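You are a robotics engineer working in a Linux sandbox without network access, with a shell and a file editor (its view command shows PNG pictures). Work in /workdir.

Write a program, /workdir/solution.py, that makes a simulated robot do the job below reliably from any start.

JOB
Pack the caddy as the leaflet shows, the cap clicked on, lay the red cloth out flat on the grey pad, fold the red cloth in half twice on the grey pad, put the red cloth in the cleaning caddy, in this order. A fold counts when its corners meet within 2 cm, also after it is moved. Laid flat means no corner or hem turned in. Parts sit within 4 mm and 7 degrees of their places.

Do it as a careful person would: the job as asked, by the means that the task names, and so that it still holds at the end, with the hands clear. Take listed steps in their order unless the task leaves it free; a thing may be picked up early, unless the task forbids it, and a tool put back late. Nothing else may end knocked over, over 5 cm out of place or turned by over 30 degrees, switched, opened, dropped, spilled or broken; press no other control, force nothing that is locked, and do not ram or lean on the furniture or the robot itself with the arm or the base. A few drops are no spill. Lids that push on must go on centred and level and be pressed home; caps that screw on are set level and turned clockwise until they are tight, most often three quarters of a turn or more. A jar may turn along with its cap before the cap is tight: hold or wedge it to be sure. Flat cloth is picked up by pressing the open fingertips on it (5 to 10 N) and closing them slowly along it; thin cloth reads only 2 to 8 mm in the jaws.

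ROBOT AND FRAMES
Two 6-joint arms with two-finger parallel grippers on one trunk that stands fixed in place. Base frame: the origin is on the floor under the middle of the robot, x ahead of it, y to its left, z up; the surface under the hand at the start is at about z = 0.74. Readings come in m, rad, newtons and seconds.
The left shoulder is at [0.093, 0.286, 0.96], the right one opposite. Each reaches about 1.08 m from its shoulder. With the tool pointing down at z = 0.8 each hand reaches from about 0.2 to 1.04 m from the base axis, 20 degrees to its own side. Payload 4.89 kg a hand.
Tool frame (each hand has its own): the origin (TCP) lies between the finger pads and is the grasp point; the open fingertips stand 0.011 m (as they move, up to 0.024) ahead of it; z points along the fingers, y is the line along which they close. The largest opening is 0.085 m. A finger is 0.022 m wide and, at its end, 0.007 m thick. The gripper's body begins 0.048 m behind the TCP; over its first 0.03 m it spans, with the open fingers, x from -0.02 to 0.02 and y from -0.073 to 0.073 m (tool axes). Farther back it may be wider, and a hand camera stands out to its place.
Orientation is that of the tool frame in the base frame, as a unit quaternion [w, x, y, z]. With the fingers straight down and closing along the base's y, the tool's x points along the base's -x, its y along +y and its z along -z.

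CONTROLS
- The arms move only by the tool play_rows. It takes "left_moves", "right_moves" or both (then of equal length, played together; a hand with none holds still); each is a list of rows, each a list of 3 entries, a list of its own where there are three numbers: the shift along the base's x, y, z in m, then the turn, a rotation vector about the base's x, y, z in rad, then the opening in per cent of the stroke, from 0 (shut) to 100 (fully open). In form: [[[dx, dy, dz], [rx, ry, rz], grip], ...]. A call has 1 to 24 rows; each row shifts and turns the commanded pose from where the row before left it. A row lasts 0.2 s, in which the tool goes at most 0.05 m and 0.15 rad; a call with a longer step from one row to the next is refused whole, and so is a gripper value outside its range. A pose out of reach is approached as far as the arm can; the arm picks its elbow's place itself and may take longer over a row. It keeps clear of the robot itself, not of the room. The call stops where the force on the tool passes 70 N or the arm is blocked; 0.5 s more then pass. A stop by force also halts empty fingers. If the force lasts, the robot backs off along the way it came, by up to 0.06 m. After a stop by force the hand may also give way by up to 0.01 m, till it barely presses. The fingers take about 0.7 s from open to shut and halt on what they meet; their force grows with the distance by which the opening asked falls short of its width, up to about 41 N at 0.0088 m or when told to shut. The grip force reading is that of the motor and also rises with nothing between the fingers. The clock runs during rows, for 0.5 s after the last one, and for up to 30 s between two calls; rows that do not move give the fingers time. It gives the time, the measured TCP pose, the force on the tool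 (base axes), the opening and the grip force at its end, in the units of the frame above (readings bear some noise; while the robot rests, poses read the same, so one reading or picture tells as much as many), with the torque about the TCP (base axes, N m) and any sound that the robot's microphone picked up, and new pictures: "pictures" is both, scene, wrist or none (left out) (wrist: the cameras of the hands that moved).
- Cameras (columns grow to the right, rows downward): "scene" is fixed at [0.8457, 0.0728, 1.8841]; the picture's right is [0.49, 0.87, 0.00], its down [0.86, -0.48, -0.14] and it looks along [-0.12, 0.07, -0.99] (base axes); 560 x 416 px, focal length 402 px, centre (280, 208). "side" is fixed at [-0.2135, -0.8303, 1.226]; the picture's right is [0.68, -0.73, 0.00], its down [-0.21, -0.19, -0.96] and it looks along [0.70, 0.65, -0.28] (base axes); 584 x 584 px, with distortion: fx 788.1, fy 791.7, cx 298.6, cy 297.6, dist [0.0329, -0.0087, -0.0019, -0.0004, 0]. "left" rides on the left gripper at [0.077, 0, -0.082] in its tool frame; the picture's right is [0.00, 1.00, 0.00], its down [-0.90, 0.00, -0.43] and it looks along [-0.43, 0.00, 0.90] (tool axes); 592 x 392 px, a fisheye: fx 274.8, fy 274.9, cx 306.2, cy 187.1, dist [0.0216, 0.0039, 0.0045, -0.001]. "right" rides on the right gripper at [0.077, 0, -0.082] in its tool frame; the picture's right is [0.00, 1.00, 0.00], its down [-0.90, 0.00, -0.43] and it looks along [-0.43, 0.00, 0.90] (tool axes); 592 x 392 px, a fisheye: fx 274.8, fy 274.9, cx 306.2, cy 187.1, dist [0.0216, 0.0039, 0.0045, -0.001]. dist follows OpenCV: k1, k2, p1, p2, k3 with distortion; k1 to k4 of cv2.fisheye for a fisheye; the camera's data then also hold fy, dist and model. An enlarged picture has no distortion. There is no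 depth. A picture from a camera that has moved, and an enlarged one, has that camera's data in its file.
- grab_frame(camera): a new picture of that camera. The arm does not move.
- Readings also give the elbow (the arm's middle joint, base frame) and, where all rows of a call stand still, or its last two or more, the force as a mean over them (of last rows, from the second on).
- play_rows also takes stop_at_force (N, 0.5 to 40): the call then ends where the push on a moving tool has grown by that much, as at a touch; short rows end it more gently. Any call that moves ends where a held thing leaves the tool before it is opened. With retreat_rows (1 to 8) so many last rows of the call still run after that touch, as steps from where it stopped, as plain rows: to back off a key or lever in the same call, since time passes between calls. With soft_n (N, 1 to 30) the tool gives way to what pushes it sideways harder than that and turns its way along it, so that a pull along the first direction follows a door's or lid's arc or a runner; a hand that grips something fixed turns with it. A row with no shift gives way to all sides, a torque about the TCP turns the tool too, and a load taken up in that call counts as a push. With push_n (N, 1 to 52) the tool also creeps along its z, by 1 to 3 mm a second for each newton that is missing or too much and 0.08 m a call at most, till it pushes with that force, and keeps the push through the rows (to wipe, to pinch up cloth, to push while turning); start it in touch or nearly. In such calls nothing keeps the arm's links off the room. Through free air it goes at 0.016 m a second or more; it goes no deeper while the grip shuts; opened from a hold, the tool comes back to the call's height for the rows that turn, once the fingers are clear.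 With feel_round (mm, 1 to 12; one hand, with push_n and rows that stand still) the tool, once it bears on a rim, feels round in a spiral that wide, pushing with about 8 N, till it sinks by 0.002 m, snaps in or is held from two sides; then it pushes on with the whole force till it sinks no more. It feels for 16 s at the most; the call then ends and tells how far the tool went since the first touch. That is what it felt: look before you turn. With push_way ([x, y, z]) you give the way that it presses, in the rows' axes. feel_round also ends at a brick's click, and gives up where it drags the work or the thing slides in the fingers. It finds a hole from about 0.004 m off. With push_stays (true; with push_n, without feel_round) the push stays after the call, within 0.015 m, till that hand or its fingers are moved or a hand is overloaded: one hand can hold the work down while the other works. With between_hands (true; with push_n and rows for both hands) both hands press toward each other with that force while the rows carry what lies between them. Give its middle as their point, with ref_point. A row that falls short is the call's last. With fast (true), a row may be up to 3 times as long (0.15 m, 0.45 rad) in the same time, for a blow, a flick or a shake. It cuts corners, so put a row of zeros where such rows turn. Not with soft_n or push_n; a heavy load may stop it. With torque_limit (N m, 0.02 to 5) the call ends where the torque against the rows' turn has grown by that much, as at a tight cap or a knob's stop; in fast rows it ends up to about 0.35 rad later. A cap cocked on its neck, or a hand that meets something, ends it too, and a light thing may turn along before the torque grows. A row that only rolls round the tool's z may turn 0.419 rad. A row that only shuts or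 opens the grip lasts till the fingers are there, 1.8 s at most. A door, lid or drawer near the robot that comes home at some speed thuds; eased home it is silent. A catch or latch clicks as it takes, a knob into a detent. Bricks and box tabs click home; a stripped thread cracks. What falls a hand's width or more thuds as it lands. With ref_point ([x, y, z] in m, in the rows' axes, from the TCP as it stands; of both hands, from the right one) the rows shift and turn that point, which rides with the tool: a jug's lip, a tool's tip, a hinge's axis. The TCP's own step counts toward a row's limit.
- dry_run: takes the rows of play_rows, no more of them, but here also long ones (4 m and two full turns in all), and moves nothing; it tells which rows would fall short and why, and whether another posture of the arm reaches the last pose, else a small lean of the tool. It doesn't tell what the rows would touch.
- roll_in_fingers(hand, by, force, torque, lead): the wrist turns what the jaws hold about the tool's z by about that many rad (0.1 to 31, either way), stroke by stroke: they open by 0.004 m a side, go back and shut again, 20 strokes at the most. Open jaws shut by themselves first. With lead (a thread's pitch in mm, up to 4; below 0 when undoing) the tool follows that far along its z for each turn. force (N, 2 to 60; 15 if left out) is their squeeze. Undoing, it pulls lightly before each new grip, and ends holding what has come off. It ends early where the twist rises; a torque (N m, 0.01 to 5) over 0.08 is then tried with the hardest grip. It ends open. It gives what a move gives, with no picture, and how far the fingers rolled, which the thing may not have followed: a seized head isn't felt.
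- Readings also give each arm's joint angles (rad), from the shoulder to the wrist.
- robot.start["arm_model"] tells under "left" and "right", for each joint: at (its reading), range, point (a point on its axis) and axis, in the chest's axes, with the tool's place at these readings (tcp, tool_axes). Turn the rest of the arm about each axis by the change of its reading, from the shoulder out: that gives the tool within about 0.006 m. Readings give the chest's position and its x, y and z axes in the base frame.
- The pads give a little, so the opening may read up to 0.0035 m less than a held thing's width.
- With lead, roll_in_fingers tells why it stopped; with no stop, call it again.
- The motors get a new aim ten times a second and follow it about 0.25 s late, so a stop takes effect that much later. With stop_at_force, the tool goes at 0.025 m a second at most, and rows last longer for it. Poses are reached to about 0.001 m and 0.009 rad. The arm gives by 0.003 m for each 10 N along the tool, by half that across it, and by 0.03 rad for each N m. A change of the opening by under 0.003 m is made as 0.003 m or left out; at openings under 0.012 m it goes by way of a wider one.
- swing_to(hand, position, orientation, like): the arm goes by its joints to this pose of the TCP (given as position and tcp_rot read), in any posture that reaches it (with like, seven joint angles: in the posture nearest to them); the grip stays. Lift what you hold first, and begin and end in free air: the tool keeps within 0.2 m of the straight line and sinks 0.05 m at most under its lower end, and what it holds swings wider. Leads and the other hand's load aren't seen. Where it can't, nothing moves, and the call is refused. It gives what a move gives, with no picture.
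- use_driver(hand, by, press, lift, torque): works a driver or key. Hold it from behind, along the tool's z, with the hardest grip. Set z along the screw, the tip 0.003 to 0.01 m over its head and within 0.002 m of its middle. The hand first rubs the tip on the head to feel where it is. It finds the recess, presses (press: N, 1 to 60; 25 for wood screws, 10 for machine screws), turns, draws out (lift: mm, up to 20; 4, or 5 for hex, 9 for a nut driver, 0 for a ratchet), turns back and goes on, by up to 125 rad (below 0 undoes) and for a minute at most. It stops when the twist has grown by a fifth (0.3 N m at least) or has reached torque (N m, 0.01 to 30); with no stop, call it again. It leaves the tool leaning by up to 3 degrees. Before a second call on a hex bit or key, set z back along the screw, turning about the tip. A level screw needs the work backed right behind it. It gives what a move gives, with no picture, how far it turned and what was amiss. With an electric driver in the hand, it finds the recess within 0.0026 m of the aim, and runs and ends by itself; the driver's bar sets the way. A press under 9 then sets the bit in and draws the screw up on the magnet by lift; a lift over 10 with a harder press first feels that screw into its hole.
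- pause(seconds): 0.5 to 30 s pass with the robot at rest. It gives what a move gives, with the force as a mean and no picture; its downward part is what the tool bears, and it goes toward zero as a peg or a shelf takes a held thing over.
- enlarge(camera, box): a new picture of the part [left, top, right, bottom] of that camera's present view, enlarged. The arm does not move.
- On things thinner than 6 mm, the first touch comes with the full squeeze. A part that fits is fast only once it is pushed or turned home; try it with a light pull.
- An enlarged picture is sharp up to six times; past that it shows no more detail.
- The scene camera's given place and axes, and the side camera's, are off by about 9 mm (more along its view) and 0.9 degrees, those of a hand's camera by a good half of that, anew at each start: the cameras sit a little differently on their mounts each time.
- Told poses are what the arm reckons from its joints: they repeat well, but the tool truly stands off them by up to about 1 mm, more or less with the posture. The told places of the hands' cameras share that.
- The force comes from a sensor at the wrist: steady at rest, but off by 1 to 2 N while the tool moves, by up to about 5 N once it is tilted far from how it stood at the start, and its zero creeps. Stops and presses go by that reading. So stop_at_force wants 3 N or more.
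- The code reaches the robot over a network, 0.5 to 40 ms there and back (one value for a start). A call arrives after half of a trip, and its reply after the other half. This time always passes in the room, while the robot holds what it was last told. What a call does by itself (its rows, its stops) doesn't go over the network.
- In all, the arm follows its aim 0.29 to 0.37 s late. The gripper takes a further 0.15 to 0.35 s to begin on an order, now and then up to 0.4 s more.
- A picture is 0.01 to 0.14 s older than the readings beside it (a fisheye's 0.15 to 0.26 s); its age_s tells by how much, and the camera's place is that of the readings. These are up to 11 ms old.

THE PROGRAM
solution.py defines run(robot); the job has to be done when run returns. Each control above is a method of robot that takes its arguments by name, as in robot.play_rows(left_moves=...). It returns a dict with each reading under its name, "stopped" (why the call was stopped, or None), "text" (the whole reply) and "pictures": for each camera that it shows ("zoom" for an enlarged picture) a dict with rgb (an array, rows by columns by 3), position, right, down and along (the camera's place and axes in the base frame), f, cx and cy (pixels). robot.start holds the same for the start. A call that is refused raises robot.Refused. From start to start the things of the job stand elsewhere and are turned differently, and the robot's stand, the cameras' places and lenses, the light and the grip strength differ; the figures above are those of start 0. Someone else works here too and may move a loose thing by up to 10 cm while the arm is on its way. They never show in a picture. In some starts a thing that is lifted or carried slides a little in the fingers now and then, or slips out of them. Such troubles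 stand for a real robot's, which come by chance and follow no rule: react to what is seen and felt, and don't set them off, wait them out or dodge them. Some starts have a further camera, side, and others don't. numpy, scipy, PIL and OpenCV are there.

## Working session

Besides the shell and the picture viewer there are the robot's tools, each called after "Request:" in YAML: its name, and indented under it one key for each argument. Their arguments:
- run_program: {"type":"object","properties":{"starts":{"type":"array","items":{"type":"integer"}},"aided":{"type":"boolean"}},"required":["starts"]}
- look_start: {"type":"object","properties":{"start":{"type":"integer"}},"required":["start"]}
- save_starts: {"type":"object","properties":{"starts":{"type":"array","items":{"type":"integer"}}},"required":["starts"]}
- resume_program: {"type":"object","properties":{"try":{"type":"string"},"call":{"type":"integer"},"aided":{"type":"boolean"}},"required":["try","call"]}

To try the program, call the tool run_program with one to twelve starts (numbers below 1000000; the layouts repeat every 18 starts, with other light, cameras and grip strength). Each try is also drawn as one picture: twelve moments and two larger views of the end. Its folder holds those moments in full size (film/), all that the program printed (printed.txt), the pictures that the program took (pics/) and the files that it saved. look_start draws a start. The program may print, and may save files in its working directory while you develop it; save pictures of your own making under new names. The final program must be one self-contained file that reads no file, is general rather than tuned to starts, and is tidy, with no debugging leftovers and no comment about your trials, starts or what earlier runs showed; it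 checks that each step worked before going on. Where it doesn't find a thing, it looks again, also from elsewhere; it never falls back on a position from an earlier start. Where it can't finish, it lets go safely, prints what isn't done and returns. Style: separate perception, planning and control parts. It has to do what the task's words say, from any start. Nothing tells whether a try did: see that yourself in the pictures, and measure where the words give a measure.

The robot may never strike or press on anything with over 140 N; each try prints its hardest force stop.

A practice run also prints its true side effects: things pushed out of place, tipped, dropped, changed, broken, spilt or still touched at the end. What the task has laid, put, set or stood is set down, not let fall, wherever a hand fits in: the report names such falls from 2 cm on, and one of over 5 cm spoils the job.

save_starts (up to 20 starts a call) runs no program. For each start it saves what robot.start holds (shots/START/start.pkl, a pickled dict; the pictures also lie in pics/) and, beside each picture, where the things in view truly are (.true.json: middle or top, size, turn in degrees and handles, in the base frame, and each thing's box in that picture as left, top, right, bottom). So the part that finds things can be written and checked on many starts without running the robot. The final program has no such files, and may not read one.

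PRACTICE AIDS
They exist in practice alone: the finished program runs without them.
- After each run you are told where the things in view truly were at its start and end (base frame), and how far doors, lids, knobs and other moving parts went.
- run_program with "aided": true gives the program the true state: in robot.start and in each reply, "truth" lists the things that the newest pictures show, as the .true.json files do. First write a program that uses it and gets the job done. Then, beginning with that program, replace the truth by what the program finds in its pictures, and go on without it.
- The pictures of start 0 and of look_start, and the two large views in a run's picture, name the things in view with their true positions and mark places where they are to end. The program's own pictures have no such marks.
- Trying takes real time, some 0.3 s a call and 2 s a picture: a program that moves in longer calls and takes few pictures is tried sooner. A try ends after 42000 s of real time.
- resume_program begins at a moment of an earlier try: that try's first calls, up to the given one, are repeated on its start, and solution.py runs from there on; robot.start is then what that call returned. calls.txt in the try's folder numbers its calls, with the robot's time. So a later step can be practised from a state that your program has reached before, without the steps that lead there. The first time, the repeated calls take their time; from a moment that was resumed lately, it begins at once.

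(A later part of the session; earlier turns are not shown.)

```bash
cd /workdir/runs; for d in 048_*; do echo "== $d"; grep -E "CHECKPOINT|TROUBLE|GIVING|FOLD|STOWED|SMOOTH|jut|corners off" $d/log.txt | cut -c1-170 | uniq | head -40; done
```

```text
== 048_start54
CHECKPOINT begin t 77.6 pics 12 real 74
CHECKPOINT bottle t 127.8 pics 23 real 134
CHECKPOINT cap t 197.4 pics 36 real 210
TROUBLE stopped in row 9 (right hand): the held thing left the tool; the commanded pose is now the measured one
CHECKPOINT eraser t 319.8 pics 57 real 345
CHECKPOINT brush t 367.1 pics 67 real 403
CHECKPOINT flat t 571.0 pics 85 real 1475
FOLD 1 pairs 01 17 12 289 23 18 30 293 02 302 13 280
CHECKPOINT fold1 t 623.6 pics 86 real 1777
TROUBLE afresh the fold is not neat: its outline is ragged
  SMOOTH right [ 0.923  -0.1287  0.7459] [0.0129 0.0044 0.0056 0.01  ]
CHECKPOINT flat t 970.6 pics 114 real 3298
FOLD 1 pairs 01 292 12 7 23 293 30 10 02 297 13 287
CHECKPOINT fold1 t 1020.6 pics 115 real 3502
FOLD 2 pairs 01 6 12 6 23 11 30 8 02 3 13 10
CHECKPOINT fold2 t 1068.0 pics 120 real 3743
  corners off 0.0015784754723883645
  jut 0.023312956287495606 skew 1.1884282998099616
STOWED pairs 01 7 12 1 23 12 30 7 02 7 13 11
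CHECKPOINT stowed t 1134.0 pics 128 real 3965
== 048_start55
CHECKPOINT begin t 72.9 pics 11 real 68
CHECKPOINT bottle t 118.7 pics 22 real 124
CHECKPOINT cap t 213.1 pics 37 real 231
TROUBLE stopped in row 21 (right hand): the held thing left the tool; the commanded pose is now the measured one
CHECKPOINT eraser t 330.7 pics 55 real 367
TROUBLE stopped in row 8 (right hand): the held thing left the tool; the commanded pose is now the measured one
TROUBLE stopped in row 4 (right hand): the held thing left the tool; the commanded pose is now the measured one
CHECKPOINT brush t 425.7 pics 77 real 472
CHECKPOINT flat t 575.0 pics 91 real 1109
FOLD 1 pairs 01 294 12 9 23 292 30 11 02 303 13 284
CHECKPOINT fold1 t 630.7 pics 92 real 1432
FOLD 2 pairs 01 7 12 8 23 17 30 10 02 8 13 10
CHECKPOINT fold2 t 669.4 pics 97 real 1697
  corners off 0.004692853517601819
  jut 0.02431926992696043 skew -0.7515917292477287
STOWED pairs 01 7 12 7 23 18 30 11 02 10 13 12
CHECKPOINT stowed t 736.3 pics 105 real 2040
== 048_start56
CHECKPOINT begin t 75.5 pics 12 real 75
CHECKPOINT bottle t 120.8 pics 22 real 131
CHECKPOINT cap t 188.5 pics 35 real 212
CHECKPOINT eraser t 264.4 pics 46 real 300
CHECKPOINT brush t 310.6 pics 56 real 356
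  SMOOTH left [0.9261 0.108  0.7459] [0.0045 0.013  0.0093 0.0104]
  SMOOTH left [0.8997 0.0837 0.7459] [0.0069 0.01   0.0095 0.0052]
  SMOOTH left [0.9249 0.107  0.7459] [0.0054 0.0142 0.0076 0.0065]
CHECKPOINT flat t 1178.7 pics 127 real 4051
FOLD 1 pairs 01 10 12 294 23 14 30 288 02 293 13 290
CHECKPOINT fold1 t 1231.6 pics 128 real 4301
FOLD 2 pairs 01 3 12 14 23 11 30 9 02 15 13 9
CHECKPOINT fold2 t 1269.6 pics 133 real 4482
  corners off 0.003843782155358
  jut 0.021011840732857806 skew -1.3395569440596387
STOWED pairs 01 2 12 19 23 13 30 16 02 20 13 14
CHECKPOINT stowed t 1341.0 pics 141 real 4716
== 048_start57
CHECKPOINT begin t 73.6 pics 12 real 71
TROUBLE stopped in row 7 (right hand): the held thing left the tool; the commanded pose is now the measured one
CHECKPOINT bottle t 222.6 pics 40 real 242
TROUBLE the fingers do not hold the mister cap
CHECKPOINT cap t 342.5 pics 62 real 375
CHECKPOINT eraser t 417.3 pics 73 real 458
TROUBLE the dusting brush does not go into its place
CHECKPOINT brush t 552.1 pics 93 real 646
CHECKPOINT flat t 760.6 pics 111 real 1650
FOLD 1 pairs 01 2 12 297 23 10 30 295 02 296 13 296
CHECKPOINT fold1 t 813.8 pics 112 real 1974
FOLD 2 pairs 01 2 12 3 23 2 30 6 02 4 13 5
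CHECKPOINT fold2 t 850.9 pics 117 real 2236
  corners off 0.003564106857566536
  jut 0.02728633699071667 skew -0.6751993049074058
STOWED pairs 01 2 12 6 23 7 30 10 02 7 13 9
CHECKPOINT stowed t 912.7 pics 125 real 2545
== 048_start58
CHECKPOINT begin t 76.2 pics 12 real 72
CHECKPOINT bottle t 124.5 pics 23 real 131
CHECKPOINT cap t 191.2 pics 36 real 207
CHECKPOINT eraser t 270.1 pics 47 real 304
CHECKPOINT brush t 313.5 pics 57 real 357
TROUBLE the cloth has slipped from the fingers
  SMOOTH right [ 0.9266 -0.1294  0.7466] [0.0167 0.0045 0.0053 0.006 ]
  SMOOTH left [0.8877 0.1743 0.7466] [0.0069 0.0286 0.     0.0237]
  SMOOTH left [0.9251 0.1557 0.7466] [0.0093 0.0111 0.0059 0.0049]
  SMOOTH right [ 0.9018 -0.1559  0.7466] [0.0093 0.009  0.0061 0.0034]
  SMOOTH right [ 0.6266 -0.1256  0.7466] [0.0045 0.0052 0.01   0.0145]
CHECKPOINT flat t 1139.6 pics 124 real 4009
FOLD 1 pairs 01 289 12 20 23 294 30 2 02 294 13 289
CHECKPOINT fold1 t 1191.6 pics 125 real 4246
FOLD 2 pairs 01 31 12 19 23 13 30 2 02 14 13 30
CHECKPOINT fold2 t 1238.9 pics 130 real 4493
  corners off 0.0042373955099151
  jut 0.028840278478663217 skew 1.5021219194907676
STOWED pairs 01 36 12 24 23 16 30 6 02 21 13 34
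CHECKPOINT stowed t 1299.3 pics 138 real 4680
== 048_start59
CHECKPOINT begin t 67.7 pics 10 real 67
CHECKPOINT bottle t 141.4 pics 24 real 156
CHECKPOINT cap t 208.1 pics 37 real 230
CHECKPOINT eraser t 301.7 pics 48 real 344
CHECKPOINT brush t 347.4 pics 58 real 405
TROUBLE a pose was out of reach
CHECKPOINT flat t 653.5 pics 85 real 1491
FOLD 1 pairs 01 7 12 289 23 17 30 294 02 296 13 287
CHECKPOINT fold1 t 708.4 pics 86 real 1818
FOLD 2 pairs 01 6 12 5 23 10 30 17 02 9 13 14
CHECKPOINT fold2 t 756.0 pics 91 real 2169
  corners off 0.0012467904336164997
  jut 0.026643485365262398 skew -0.6935011576755414
STOWED pairs 01 3 12 4 23 12 30 16 02 5 13 14
CHECKPOINT stowed t 825.5 pics 99 real 2507
== 048_start61
CHECKPOINT begin t 75.0 pics 12 real 74
CHECKPOINT bottle t 124.5 pics 22 real 138
CHECKPOINT cap t 195.0 pics 35 real 219
CHECKPOINT eraser t 294.8 pics 46 real 343
CHECKPOINT brush t 368.6 pics 58 real 464
CHECKPOINT flat t 516.1 pics 72 real 1154
FOLD 1 pairs 01 6 12 293 23 6 30 293 02 296 13 290
CHECKPOINT fold1 t 562.1 pics 73 real 1400
FOLD 2 pairs 01 5 12 8 23 4 30 5 02 5 13 5
CHECKPOINT fold2 t 599.6 pics 78 real 1651
  corners off 0.0008174789454477565
  jut 0.026769504307735753 skew 0.8821428373938741
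STOWED pairs 01 10 12 13 23 5 30 6 02 4 13 8
CHECKPOINT stowed t 661.3 pics 86 real 1944
== 048_start62
CHECKPOINT begin t 76.5 pics 12 real 73
CHECKPOINT bottle t 150.9 pics 25 real 163
CHECKPOINT cap t 218.3 pics 38 real 243
CHECKPOINT eraser t 292.5 pics 49 real 331
CHECKPOINT brush t 337.8 pics 59 real 387
CHECKPOINT flat t 544.0 pics 77 real 1276
FOLD 1 pairs 01 293 12 5 23 288 30 18 02 295 13 285
CHECKPOINT fold1 t 596.7 pics 78 real 1587
FOLD 2 pairs 01 4 12 5 23 31 30 23 02 8 13 27
CHECKPOINT fold2 t 642.6 pics 83 real 1911
  corners off 0.0012757530009357006
  jut 0.027523416276904078 skew -0.4039612295303931
STOWED pairs 01 3 12 4 23 35 30 29 02 6 13 31
CHECKPOINT stowed t 701.5 pics 91 real 2214
== 048_start64
CHECKPOINT begin t 75.6 pics 12 real 70
CHECKPOINT bottle t 126.1 pics 21 real 132
CHECKPOINT cap t 192.1 pics 35 real 206
CHECKPOINT eraser t 271.3 pics 46 real 300
CHECKPOINT brush t 315.4 pics 56 real 352
CHECKPOINT flat t 464.4 pics 70 real 1002
FOLD 1 pairs 01 3 12 294 23 2 30 295 02 295 13 294
CHECKPOINT fold1 t 509.6 pics 71 real 1252
FOLD 2 pairs 01 9 12 7 23 3 30 8 02 10 13 5
CHECKPOINT fold2 t 546.8 pics 76 real 1511
  corners off 0.0070840253995035985
  jut 0.02415087041013736 skew 1.3421423522508165
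STOWED pairs 01 19 12 11 23 3 30 14 02 14 13 9
CHECKPOINT stowed t 616.9 pics 84 real 1922
== 048_start66
CHECKPOINT begin t 73.6 pics 12 real 73
CHECKPOINT bottle t 151.0 pics 26 real 168
CHECKPOINT cap t 220.0 pics 41 real 259
CHECKPOINT eraser t 308.3 pics 52 real 367
CHECKPOINT brush t 352.0 pics 62 real 417
CHECKPOINT flat t 613.0 pics 84 real 1901
FOLD 1 pairs 01 11 12 295 23 9 30 293 02 298 13 291
CHECKPOINT fold1 t 666.8 pics 85 real 2206
FOLD 2 pairs 01 7 12 12 23 9 30 12 02 17 13 5
CHECKPOINT fold2 t 704.5 pics 90 real 2435
  corners off 0.004452922911936788
  jut 0.024206842612966045 skew -0.7180873982161184
STOWED pairs 01 13 12 11 23 9 30 13 02 16 13 10
CHECKPOINT stowed t 776.9 pics 98 real 2770
== 048_start68
CHECKPOINT begin t 75.2 pics 12 real 72
CHECKPOINT bottle t 131.1 pics 22 real 139
CHECKPOINT cap t 201.1 pics 35 real 220
CHECKPOINT eraser t 277.3 pics 46 real 307
CHECKPOINT brush t 324.0 pics 56 real 372
CHECKPOINT flat t 599.2 pics 78 real 1819
FOLD 1 pairs 01 5 12 295 23 10 30 294 02 299 13 290
CHECKPOINT fold1 t 651.6 pics 79 real 2126
FOLD 2 pairs 01 3 12 6 23 8 30 9 02 3 13 9
CHECKPOINT fold2 t 689.9 pics 84 real 2390
  corners off 0.0005815094680551011
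  jut 0.02724350283758839 skew 1.4025795312056284
STOWED pairs 01 6 12 10 23 9 30 10 02 5 13 11
CHECKPOINT stowed t 751.9 pics 92 real 2669
== 048_start70
CHECKPOINT begin t 72.5 pics 12 real 71
CHECKPOINT bottle t 143.6 pics 23 real 158
TROUBLE no hand can take the mister cap where it is
GIVING UP the mister cap does not get into its place
```

```bash
cd /workdir/dev; cat src/57_grasps.py src/75_pack.py
```

```text
# ======================================================================================
# Planning: grasps, and the moves that take a part to its seat
# ======================================================================================

STAND_OFF, RAKE = 0.07, 0.05
CAMERA_AXIS = unit([-0.43, 0.0, 0.9])


def backed_off(tool, distance):
    return tool.shifted(-distance * tool.R[:, 2])


class Grasp:
    """Where the tool is in a part's frame; depth is how far the fingertips pass the grip point."""

    def __init__(self, tool, width, squeeze, depth):
        self.tool, self.width, self.depth = tool, width, depth
        self.opening, self.closing = min(width + 0.02, STROKE), width - squeeze
        side, tip = width / 2 + 0.007, finger_reach(width)
        self.fingertips = np.array(brick((-0.011, 0.011), (-side, side), (tip,)))

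    @classmethod
    def all_of(cls, part):
        grasps, shape = [], Boxes(part.boxes(Pose(np.zeros(3))))
        for point, axis, width, squeeze in part.grips:
            for angle, depth in itertools.product(np.radians(np.arange(0, 360, 10)),
                                                  (0.019, 0.013, 0.008, 0.003, -0.001)):
                along = turn(angle * np.array(axis)) @ -UP
                tool = Pose(np.array(point) - along * (finger_reach(width) - depth),
                            np.column_stack([np.cross(axis, along), axis, along]))
                grasp = cls(tool, width, squeeze, depth)
                if shape.gap(placed_balls(tool, grasp.opening)) > 0.003:
                    grasps.append(grasp)
        return grasps


class Transfer:
    """One hand takes a part from one pose to another; each is the twin that the grasp refers to."""

    def __init__(self, hand, grasp, source, target, cost):
        self.hand, self.grasp, self.source, self.target, self.cost = hand, grasp, source, target, cost


class PartPlanner:
    """Finds the hands and grasps that take one part to its seat, by way of the pad if need be."""

    def __init__(self, part, arms, room):
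        self.part, self.arms, self.room = part, arms, room
        self.grasps = Grasp.all_of(part)

    def cost(self, arm, grasp, tool, hard, soft):
        """How awkward it is to hold the part with the tool at this pose; None where it cannot be."""
        if tool.R[2, 2] > -0.3 or abs(tool.R[2, 1]) > (0.14 if self.part.round else 0.35) or not arm.reaches(tool):
            return None
        spare, roll, _ = arm.posture(tool)
        if abs(roll) > arm.roll_limit - 0.25:
            return None
        tips = tool.apply(grasp.fingertips)
        ground = (tips[:, 2] - self.room.level_at(tips)).min()
        if ground < 0.0015 or not (arm.reaches(backed_off(tool, STAND_OFF), 0.008)
                                   and arm.reaches(tool.raised(0.072), 0.006)):
            return None
        balls = arm.balls(tool, grasp.opening)
        body = balls[(balls[:, :3] - tool.p) @ tool.R[:, 2] < -0.02]
        swept = np.vstack([balls, placed_balls(backed_off(tool, 0.035), grasp.opening),
                           placed_balls(backed_off(tool, STAND_OFF), grasp.opening)])
        free = min(hard.gap(swept), (body[:, 2] - body[:, 3]).min() - self.room.pad.p[2])
        if free < 0.003:
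            return None
        slant = math.acos(-tool.R[2] @ CAMERA_AXIS)
        return (0.5 * math.acos(-tool.R[2, 2]) ** 2 + 0.25 * slant ** 2 + 0.03 * roll ** 2
                + 60 * max(0.02 - free, 0) + 30 * max(0.035 - spare, 0)
                + 10 * np.clip(0.01 - soft.gap(swept), 0, 0.04)
                + 30 * (0.019 - grasp.depth) + 60 * max(0.004 - ground, 0) + 3 * abs(tool.R[2, 1]))

    def holds(self, pose):
        """For each hand and grasp that can hold the part at this pose: the cost and the best twin."""
        hard = Boxes(self.room.boxes(without=self.part, cloth=False))
        soft = Boxes([self.room.heap] if self.room.heap else [])
        options = {}
        for hand, arm in self.arms.items():
            if np.linalg.norm(pose.p - arm.base) > 1.16:
                continue
            for twin in (Pose(pose.p, pose.R @ t) for t in self.part.twins):
                for grasp in self.grasps:
                    cost = self.cost(arm, grasp, twin @ grasp.tool, hard, soft)
                    if cost is not None and cost < options.get((hand, grasp), (np.inf,))[0]:
                        options[hand, grasp] = (cost, twin)
        return options

    def relay_point(self):
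        """A free place on the pad that both hands reach."""
        boxes = Boxes(self.room.boxes(without=self.part))
        points = self.room.pad.apply(brick(np.arange(-0.06, 0.11, 0.02), np.arange(-0.1, 0.11, 0.02), (0,)))
        farthest = np.max([np.linalg.norm(points - arm.base, axis=1) for arm in self.arms.values()], axis=0)
        return points[np.argmin(farthest - 3 * np.minimum(boxes.distances(points + 0.02 * UP), 0.11))]

    def first_transfer(self, pose):
        """The first move of the cheapest sequence from this pose to the seat; None if there is none."""
        places = [pose, self.room.seat(self.part)]
        options = [self.holds(p) for p in places]
        if not options[0]:
            return None
        point = self.relay_point()
        for number, rest in enumerate([None] + self.part.rests[:2]):
            if rest is not None:
                alike = self.part.round and rest[2, 2] > 0.9
                stops = [self.part.resting(turn(UP * yaw) @ rest, point, point[2])
                         for yaw in ([0.0] if alike else np.radians(np.arange(0, 360, 30)))]
                options += [self.holds(stop) for stop in stops]
            transfer, total = self.cheapest(options)
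            if transfer and (number or total < 4.5):
                return transfer
        return None

    @staticmethod
    def cheapest(options):
        """Shortest way from the first place to the second: its first move, and its cost."""
        def link(a, b):
            key = min(a.keys() & b.keys(), key=lambda k: a[k][0] + b[k][0], default=None)
            return key and Transfer(*key, a[key][1], b[key][1], 2.0 + a[key][0] + b[key][0])

        queue, done, order = [(0.0, 0, 0, None)], set(), itertools.count(1)
        while queue:
            total, _, place, first = heapq.heappop(queue)
            if place == 1:
                return first, total
            if place not in done:
                done.add(place)
                for other in set(range(len(options))) - done:
                    move = link(options[place], options[other])
                    if move:
                        heapq.heappush(queue, (total + move.cost, next(order), other, first or move))
        return None, np.inf

    def raking(self, pose):
        """A hand, and the poses between which its shut fingertips draw the part out of a tight place."""
        part, room = self.part, self.room
        hard, balls = Boxes(room.boxes(without=part, cloth=False)), part.balls_at(pose)
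        middle = np.linalg.norm((balls[:, :3] - pose.p)[:, :2], axis=1) < 0.016
        top, home = (balls[middle, 2] + balls[middle, 3]).max(), bearing(room.pad.p - pose.p)
        rolls = part.round and abs(pose.R[2, 2]) < 0.5

        def awkward(way):
            free = hard.gap(part.balls_at(pose.shifted(RAKE * way)))
            return abs(wrap(bearing(way) - home)) + 2 * rolls * abs(way @ pose.R[:, 2]) - 40 * min(free, 0.025)

        ways = sorted(map(heading, home + np.arange(-2.0, 2.1, 0.25)), key=awkward)
        for behind, way, lean, hand in itertools.product((0.7, 0.55, 0.4) if rolls else (0.0,), ways[:8],
                                                         np.arange(0.0, 1.1, 0.15), HANDS):
            arm, across = self.arms[hand], way - (way @ pose.R[:, 2]) * pose.R[:, 2]
            point = at_height(pose.p, top - 0.004) - behind * part.size[0] * (across + 0.4 * UP)
            R = tool_axes(arm.outward(point), lean)
            tool = Pose(point - finger_reach(0.0) * R[:, 2], R)
            stages = [tool.raised(0.06), tool, tool.shifted(RAKE * way)]
            if all(arm.reaches(q, 0.006) and hard.gap(arm.balls(q, 0.0)) > 0.0 for q in stages):
                return hand, tool, way
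        raise Trouble("no hand can take the %s where it is" % part.name)

    def resting_place(self, hand, grasp):
        """Where on the pad this hand can set the part down, as it holds it."""
        point, options = self.relay_point(), []
        hard = Boxes(self.room.boxes(without=self.part, cloth=False))
        for (number, rest), twin, yaw in itertools.product(
                enumerate(self.part.rests), self.part.twins, np.radians(np.arange(0, 360, 30))):
            pose = self.part.resting(turn(UP * yaw) @ rest @ twin, point, point[2] + 0.002)
            cost = self.cost(self.arms[hand], grasp, pose @ grasp.tool, hard, Boxes([]))
            if cost is not None:
                options.append((cost + number, pose.raised(-0.002)))
        if not options:
            raise Trouble("there is no place to set the %s down" % self.part.name)
        return min(options, key=lambda option: option[0])[1]
# ======================================================================================
# Control: packing the caddy
# ======================================================================================

CAP_DEPTH = 0.026


class Packer:
    """Takes each part to its seat."""

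    def __init__(self, rig, room, survey):
        self.rig, self.room, self.survey = rig, room, survey
        self.sighted, self.misses = None, 0

    def pack(self, part):
        """Moves the part till it is seen to sit in its place."""
        room, planner = self.room, PartPlanner(part, self.rig.arms, self.room)
        troubled, near = False, room.pad.p
        for _ in self.rig.attempts(30):
            try:
                if troubled:
                    self.free_hands()
                    room.loose.pop(part, None)
                    troubled = False
                if self.advance(part, planner, near):
                    room.packed.add(part)
                    del room.loose[part]
                    return
            except Trouble as trouble:
                log("TROUBLE", trouble)  #D
                print("Trying again, as %s." % trouble)
                troubled = True
                near = next((self.rig.pose(hand).p for hand in HANDS if not self.rig.parked(hand)), near)
        raise Hopeless("the %s does not get into its place" % part.name)

    def advance(self, part, planner, near):
        """Takes the part one move nearer to its seat; tells whether it sat there already.

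        A part that no hand can take, or that has been missed several times running, is raked out first.
        """
        room = self.room
        if part not in room.loose:
            self.survey.find(part, near)
        if self.in_seat(part) and self.finish(part):
            return True
        if part is CAP and not self.survey.cap_known:
            self.survey.check_cap()
        self.misses += 1
        transfer = planner.first_transfer(room.loose[part]) if self.misses % 5 else None
        if transfer: log(part.name, transfer.hand, transfer.source.p, transfer.target.p, round(transfer.cost, 1), transfer.grasp.width, transfer.grasp.depth)  #D
        if transfer is None:
            self.rake(part, *planner.raking(room.loose[part]))
        elif self.pick(part, transfer):
            self.misses = 0
            self.deliver(part, transfer)
        return False

    def in_seat(self, part, proud=0.025):
        """Whether the part stands in its place, at most this much too high."""
        pose, seat = self.room.loose[part], self.room.seat(part)
        return (np.linalg.norm((pose.p - seat.p)[:2]) < 0.007 and pose.p[2] - seat.p[2] < proud
                and part.offset(pose, seat)[1] < 0.14)

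    def finish(self, part):
        """Presses the cap on, or a part home that stands proud; tells whether it then sits well."""
        if part is CAP or not self.in_seat(part, 0.004):
            self.press(part, (20.0, 35.0, 50.0) if part is CAP else (8.0,))
            self.room.loose.pop(part)
            self.survey.check_seat(part)
            if part not in self.room.loose:
                raise Trouble("the %s has left its place" % part.name)
        return self.in_seat(part, 0.005)

    def rake(self, part, hand, tool, way):
        """Sets the shut fingertips on the part and draws it along."""
        rig = self.rig
        log("  RAKE", hand, tool.p, way)  #D
        rig.park(other_hand(hand))
        rig.travel(hand, tool.raised(0.06), 0.0)
        if (rig.move({hand: tool.raised(0.025)}, step=0.01, stop_at_force=4.0)
                or rig.move({hand: tool.raised(-0.004)}, step=0.002, stop_at_force=4.0)):
            rig.grip({hand: 0.0}, rows=6, push_n=5.0, push_way=[0, 0, -1])
        rig.move({hand: rig.pose(hand).shifted(RAKE * way)}, step=0.004, stop_at_force=12.0)
        rig.move({hand: rig.arms[hand].drawn_in(rig.pose(hand).raised(0.06))})
        del self.room.loose[part]

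    def pick(self, part, transfer):
        """Takes the part up, unless it turns out to be elsewhere."""
        rig, hand, grasp, source = self.rig, transfer.hand, transfer.grasp, transfer.source
        rig.park(other_hand(hand))
        for high in (True, False):
            ready = backed_off(source @ grasp.tool, STAND_OFF)
            if high:
                lowest = placed_balls(ready, STROKE)[:, 2].min()
                ready = rig.arms[hand].drawn_in(ready.raised(max(self.room.table + 0.16 - lowest, 0.03)))
            rig.travel(hand, ready, grasp.opening)
            source = part.nearest_twin(self.survey.check_loose(hand, part), source)
            shift, twist = part.offset(source, transfer.source)
            if shift > 0.012 or twist > 0.2:
                return False
        tool = source @ grasp.tool
        rig.move({hand: backed_off(tool, STAND_OFF - 0.01)})
        if rig.move({hand: tool}, step=0.005, stop_at_force=8.0):
            raise Trouble("the fingers met something on their way to the %s" % part.name)
        del self.room.loose[part]
        rig.grip({hand: grasp.closing})
        held = rig.pose(hand).inverse() @ source
        rig.loads[hand] = (part, grasp.tool.inverse().shifted((held.p - grasp.tool.inverse().p) * [1, 0, 1]))
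        log("  held", part.name, off(rig, part, rig.pose(hand) @ rig.loads[hand][1]))  #D
        self.check_grip(hand, grasp)
        self.sighted = self.survey.in_hand(hand) if part is BRUSH else None
        rig.move({hand: rig.pose(hand).raised(0.045)}, step=0.015)
        self.check_grip(hand, grasp)
        return True

    def holding(self, hand):
        return self.rig.squeeze(hand) > 3.0 and self.rig.gap(hand) > self.rig.asked[hand] + 0.0008

    def check_grip(self, hand, grasp):
        if not self.holding(hand) or self.rig.gap(hand) > grasp.width + 0.003:
            part, self.rig.loads[hand] = self.rig.loads[hand][0], None
            raise Trouble("the fingers do not hold the %s" % part.name)

    def follow_pivot(self, hand):
        """Notes how a long part has swung in the fingers since it was last sighted there."""
        sighted = self.sighted and self.survey.in_hand(hand)
        if sighted:
            part, held = self.rig.loads[hand]
            self.rig.loads[hand], self.sighted = (part, sighted @ self.sighted.inverse() @ held), sighted
            log("  pivot: tip moved", (1000 * (self.rig.pose(hand).R @ (self.rig.loads[hand][1].apply([0, 0, -0.067]) - held.apply([0, 0, -0.067])))).round(1))  #D

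    def carrying(self, hand, pose):
        """The tool's pose that puts the held part at this pose."""
        return pose @ self.rig.loads[hand][1].inverse()

    def deliver(self, part, transfer):
        """Puts the held part where the transfer ends."""
        if np.linalg.norm(transfer.target.p - self.room.seat(part).p) > 0.03:
            self.set_down(transfer.hand, transfer.target, transfer.grasp.opening)
        else:
            self.insert(transfer.hand, part, transfer)
            self.release(transfer.hand, transfer.grasp.width + 0.014)
            self.survey.check_seat(part)

    def set_down(self, hand, target, opening):
        rig = self.rig
        tool = self.carrying(hand, target)
        rig.travel(hand, tool.raised(SLIDE + 0.015))
        if not rig.move({hand: tool.raised(0.005)}, step=0.004, stop_at_force=4.0):
            rig.move({hand: tool.raised(-0.006)}, step=0.0015, stop_at_force=3.0)
        part = rig.loads[hand][0]
        self.room.loose[part], self.survey.views[part] = target, []
        self.release(hand, opening)

    def release(self, hand, opening):
        rig = self.rig
        rig.grip({hand: opening})
        rig.loads[hand] = None
        rig.move({hand: rig.arms[hand].drawn_in(backed_off(rig.pose(hand), STAND_OFF))}, step=0.02)

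    def insert(self, hand, part, transfer):
        rig, room = self.rig, self.room
        depth = CAP_DEPTH if part is CAP else Caddy.SOCKET_DEPTH

        def seated():
            return self.carrying(hand, part.nearest_twin(room.seat(part), transfer.target))

        for _ in range(2):
            for _ in range(3):
                rig.travel(hand, seated().raised(depth + SLIDE + 0.005))
                self.check_grip(hand, transfer.grasp)
                if self.survey.check_caddy(hand, room.seat(part).raised(depth).p) < 0.01:
                    break
            self.follow_pivot(hand)
            if self.lower(hand, seated(), depth, 0.004 if part is CAP else 0.018):
                return
            rig.move({hand: rig.pose(hand).raised(SLIDE)}, step=0.01)
        raise Trouble("the %s does not go into its place" % part.name)

    def lower(self, hand, seated, depth, least):
        """Lowers the held part by touch, as it may have slid down; tells if it went in by least or more."""
        rig = self.rig

        def height():
            return rig.pose(hand).p[2] - seated.p[2]

        rig.move({hand: seated.raised(depth + SLIDE)}, step=0.01)
        touched = (rig.move({hand: seated.raised(depth + 0.005)}, step=0.004, stop_at_force=4.0)
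                   or rig.move({hand: seated.raised(depth - 0.008)}, step=0.0015, stop_at_force=4.0))
        rim = max(height(), depth)
        log("  lowered", touched, round(1000 * height(), 1))  #D
        if touched and not rig.heard("snap"):
            rig.grip({hand: rig.asked[hand]}, rows=2, push_n=9.0, feel_round=3.0, push_way=[0, 0, -1])
        if rig.heard("snap"):
            return True
        if height() > rim - 0.0015:
            return False
        rig.move({hand: rig.pose(hand).raised(0.006 - height())}, step=0.004, stop_at_force=12.0)
        if rig.heard("snap"):
            return True
        rig.move({hand: rig.pose(hand).raised(-0.004 - height())}, step=0.0015, stop_at_force=8.0)
        log("  down", round(1000 * height(), 1))  #D
        return not touched or rig.heard("snap") or height() < rim - least

    def press(self, part, forces):
        """Presses a part home with the shut fingertips, harder and harder until it clicks."""
        rig, room = self.rig, self.room

        def on_top():
            top = room.seat(part).raised(part.size[2] / 2 + finger_reach(0.0)).p
            return Pose(top, tool_axes(rig.arms["right"].outward(top)))

        rig.park("left")
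        rig.travel("right", on_top().raised(0.06), 0.0)
        self.survey.check_caddy("right", room.seat(part).p)
        rig.move({"right": on_top().raised(0.035)}, step=0.02)
        if not rig.move({"right": on_top().raised(0.008)}, step=0.004, stop_at_force=4.0):
            rig.move({"right": on_top().raised(-0.005)}, step=0.002, stop_at_force=4.0)
        for force in forces:
            rig.grip({"right": 0.0}, rows=6, push_n=force)
            if rig.heard("snap", "click"):
                break
        rig.move({"right": on_top().raised(0.06)}, step=0.02)

    def free_hands(self):
        """Sets a held part down on the pad, and backs the hands away from where they worked."""
        rig = self.rig
        for hand in HANDS:
            if rig.loads[hand] and self.holding(hand):
                part, held = rig.loads[hand]
                grasp = Grasp(held.inverse(), rig.gap(hand) + 0.005, 0.0, 0.019)
                place = PartPlanner(part, rig.arms, self.room).resting_place(hand, grasp)
                self.set_down(hand, place, grasp.opening)
            elif not rig.parked(hand):
                self.release(hand, min(rig.gap(hand) + 0.015, STROKE))
```

```bash
cd /workdir/runs/048_start70; ls . pics | head -80; grep -v "^    t" log.txt | head -70 | cut -c1-200
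```

```text
.:
calls.txt
cp_begin.pkl
cp_bottle.pkl
film
film.png
log.txt
pics
printed.txt
solution.py

pics:
000_left.json
000_left.png
000_right.json
000_right.png
000_scene.json
000_scene.png
000_side.json
000_side.png
003_scene.json
003_scene.png
006_left.json
006_left.png
010_left.json
010_left.png
013_left.json
013_left.png
017_left.json
017_left.png
021_left.json
021_left.png
026_right.json
026_right.png
030_right.json
030_right.png
033_right.json
033_right.png
037_right.json
037_right.png
040_right.json
040_right.png
049_zoom.json
049_zoom.png
058_scene.json
058_scene.png
059_zoom.json
059_zoom.png
060_zoom.json
060_zoom.png
061_zoom.json
061_zoom.png
065_zoom.json
065_zoom.png
068_zoom.json
068_zoom.png
085_zoom.json
085_zoom.png
089_zoom.json
089_zoom.png
097_zoom.json
097_zoom.png
109_zoom.json
109_zoom.png
110_zoom.json
110_zoom.png
114_scene.json
114_scene.png
115_zoom.json
115_zoom.png
116_zoom.json
116_zoom.png
117_zoom.json
117_zoom.png
118_scene.json
118_scene.png
119_zoom.json
119_zoom.png
120_zoom.json
120_zoom.png
START -1 /workdir/runs/048_start70 [0.4352, 0.1127, 1.7852]
calibrated [ 0.7807 -0.0343  0.7437] [0.96 0.94 0.96 0.94 0.94 0.94 0.97 0.96 0.95 0.95]
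touched [ 0.7807 -0.0343  0.7439]
brink True 0.1902781827227443 0.5904325185772388 [-1.3  1.1  0.4]
CHECKPOINT begin t 72.5 pics 12 real 71
  caddy fits [np.float64(1.0)]
  spot mister bottle scene 0.83 [0.9381 0.3043 0.8029]
  spot felt eraser scene 0.86 [0.8817 0.2209 0.7824]
  spot dusting brush scene 0.82 [0.6546 0.3008 0.7479]
  spot mister cap scene 0.89 [0.9321 0.3672 0.7559]
overview caddy err [-0.4 -0.2 -1.4] yaw -0.2/-90.0 heap (array([0.7225, 0.245 , 0.7699]), array([0.07  , 0.1225, 0.03  ])) 
    mister bottle err [ 3.1  0.3 -0.1] tilt 0.0/0 
    felt eraser err [ 1.7 -0.1  0.4] tilt 0.0/0 
    dusting brush err [ 3.6  3.8 -0.1] tilt 90.0/90 
    mister cap err [ 3.1  0.2 -0.1] tilt 0.0/0
mister bottle left [0.9381 0.3043 0.8029] [0.7209 0.006  0.8069] 2.4 0.042 0.019
  check mister bottle 0.93 err [ 0.5  2.5 -0.1] tilt 0.0/0
  joint 2 err [ 0.6  2.3 -0.1] tilt 0.0/0
  check mister bottle 0.91 err [ 0.1  2.7 -0.1] tilt 0.0/0
  joint 3 err [ 0.3  2.5 -0.1] tilt 0.0/0
  held mister bottle err [ 0.9  2.5 -0.1] tilt 0.1/0
mister bottle right [0.7209 0.006  0.8069] [ 0.8749 -0.2776  0.8096] 2.3 0.042 0.019
  check mister bottle 0.9 err [ 0.9  1.8 -0.1] tilt 0.0/0
  joint 1 err [ 0.9  1.8 -0.1] tilt 0.0/0
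  check mister bottle 0.94 err [ 0.7  1.8 -0.1] tilt 0.0/0
  joint 2 err [ 0.8  1.8 -0.1] tilt 0.0/0
  held mister bottle err [ 0.9  2.  -0.1] tilt 0.3/0
  caddy 0.65 err [ 1.3  1.7 -1.3] yaw -0.1/-90.0
  lowered False 27.5
  down 1.0
  caddy 0.86 err [0.2 1.7 0.1] yaw -0.2/-90.0
  seated mister bottle [np.float64(0.76), np.float64(0.75), np.float64(0.36)] [1.1967 1.097  0.2579] 0.005 err [0.6 1.4 0.4] tilt 0.3/0
CHECKPOINT bottle t 143.6 pics 23 real 158
  caddy fits [np.float64(1.0), np.float64(1.0)]
  spot felt eraser scene 0.83 [0.8817 0.2208 0.7824]
  spot dusting brush scene 0.82 [0.6543 0.3007 0.7479]
  spot mister cap scene 0.88 [ 1.0489 -0.082   0.7544]
overview caddy err [-0.3 -0.2 -1.4] yaw -0.2/-90.0 heap (array([0.7225, 0.2425, 0.7699]), array([0.07, 0.12, 0.03])) 
    felt eraser err [ 1.7 -0.2  0.4] tilt 0.0/0 
    dusting brush err [ 3.3  3.7 -0.1] tilt 90.0/90 
    mister cap err [ 119.9 -449.    -1.6] tilt 90.0/0
TROUBLE no hand can take the mister cap where it is
  caddy fits [np.float64(1.0), np.float64(1.0)]
  spot felt eraser scene 0.84 [0.8817 0.2209 0.7824]
  spot dusting brush scene 0.82 [0.6542 0.3007 0.7479]
  spot mister cap scene 0.88 [ 1.0488 -0.0818  0.7544]
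overview caddy err [-0.4 -0.2 -1.4] yaw -0.2/-90.0 heap (array([0.7225, 0.2425, 0.7699]), array([0.07, 0.12, 0.03])) 
    felt eraser err [ 1.7 -0.1  0.4] tilt 0.0/0 
    dusting brush err [ 3.2  3.7 -0.1] tilt 90.0/90 
    mister cap err [ 119.8 -448.8   -1.6] tilt 90.0/0
TROUBLE no hand can take the mister cap where it is
  caddy fits [np.float64(1.0), np.float64(1.0)]
  spot felt eraser scene 0.84 [0.8817 0.2209 0.7824]
  spot dusting brush scene 0.8 [0.6541 0.3009 0.7479]
  spot mister cap scene 0.86 [ 1.0485 -0.0805  0.7544]
overview caddy err [-0.4 -0.2 -1.4] yaw -0.2/-90.0 heap (array([0.7225, 0.2425, 0.7699]), array([0.07, 0.12, 0.03])) 
    felt eraser err [ 1.7 -0.1  0.4] tilt 0.0/0 
    dusting brush err [ 3.1  3.9 -0.1] tilt 90.0/90 
    mister cap err [ 119.5 -447.5   -1.6] tilt 90.0/0
TROUBLE no hand can take the mister cap where it is
  caddy fits [np.float64(1.0), np.float64(1.0)]
  spot felt eraser scene 0.84 [0.8817 0.2209 0.7824]
  spot dusting brush scene 0.85 [0.6545 0.3007 0.7479]
  spot mister cap scene 0.92 [ 1.0492 -0.0832  0.7544]
overview caddy err [-0.4 -0.2 -1.3] yaw -0.2/-90.0 heap (array([0.7356, 0.2437, 0.7699]), array([0.0686, 0.1213, 0.03  ])) 
    felt eraser err [ 1.7 -0.1  0.4] tilt 0.0/0 
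    dusting brush err [ 3.5  3.7 -0.1] tilt 90.0/90 
    mister cap err [ 120.2 -450.2   -1.6] tilt 90.0/0
TROUBLE no hand can take the mister cap where it is
  caddy fits [np.float64(1.0), np.float64(1.0)]
```

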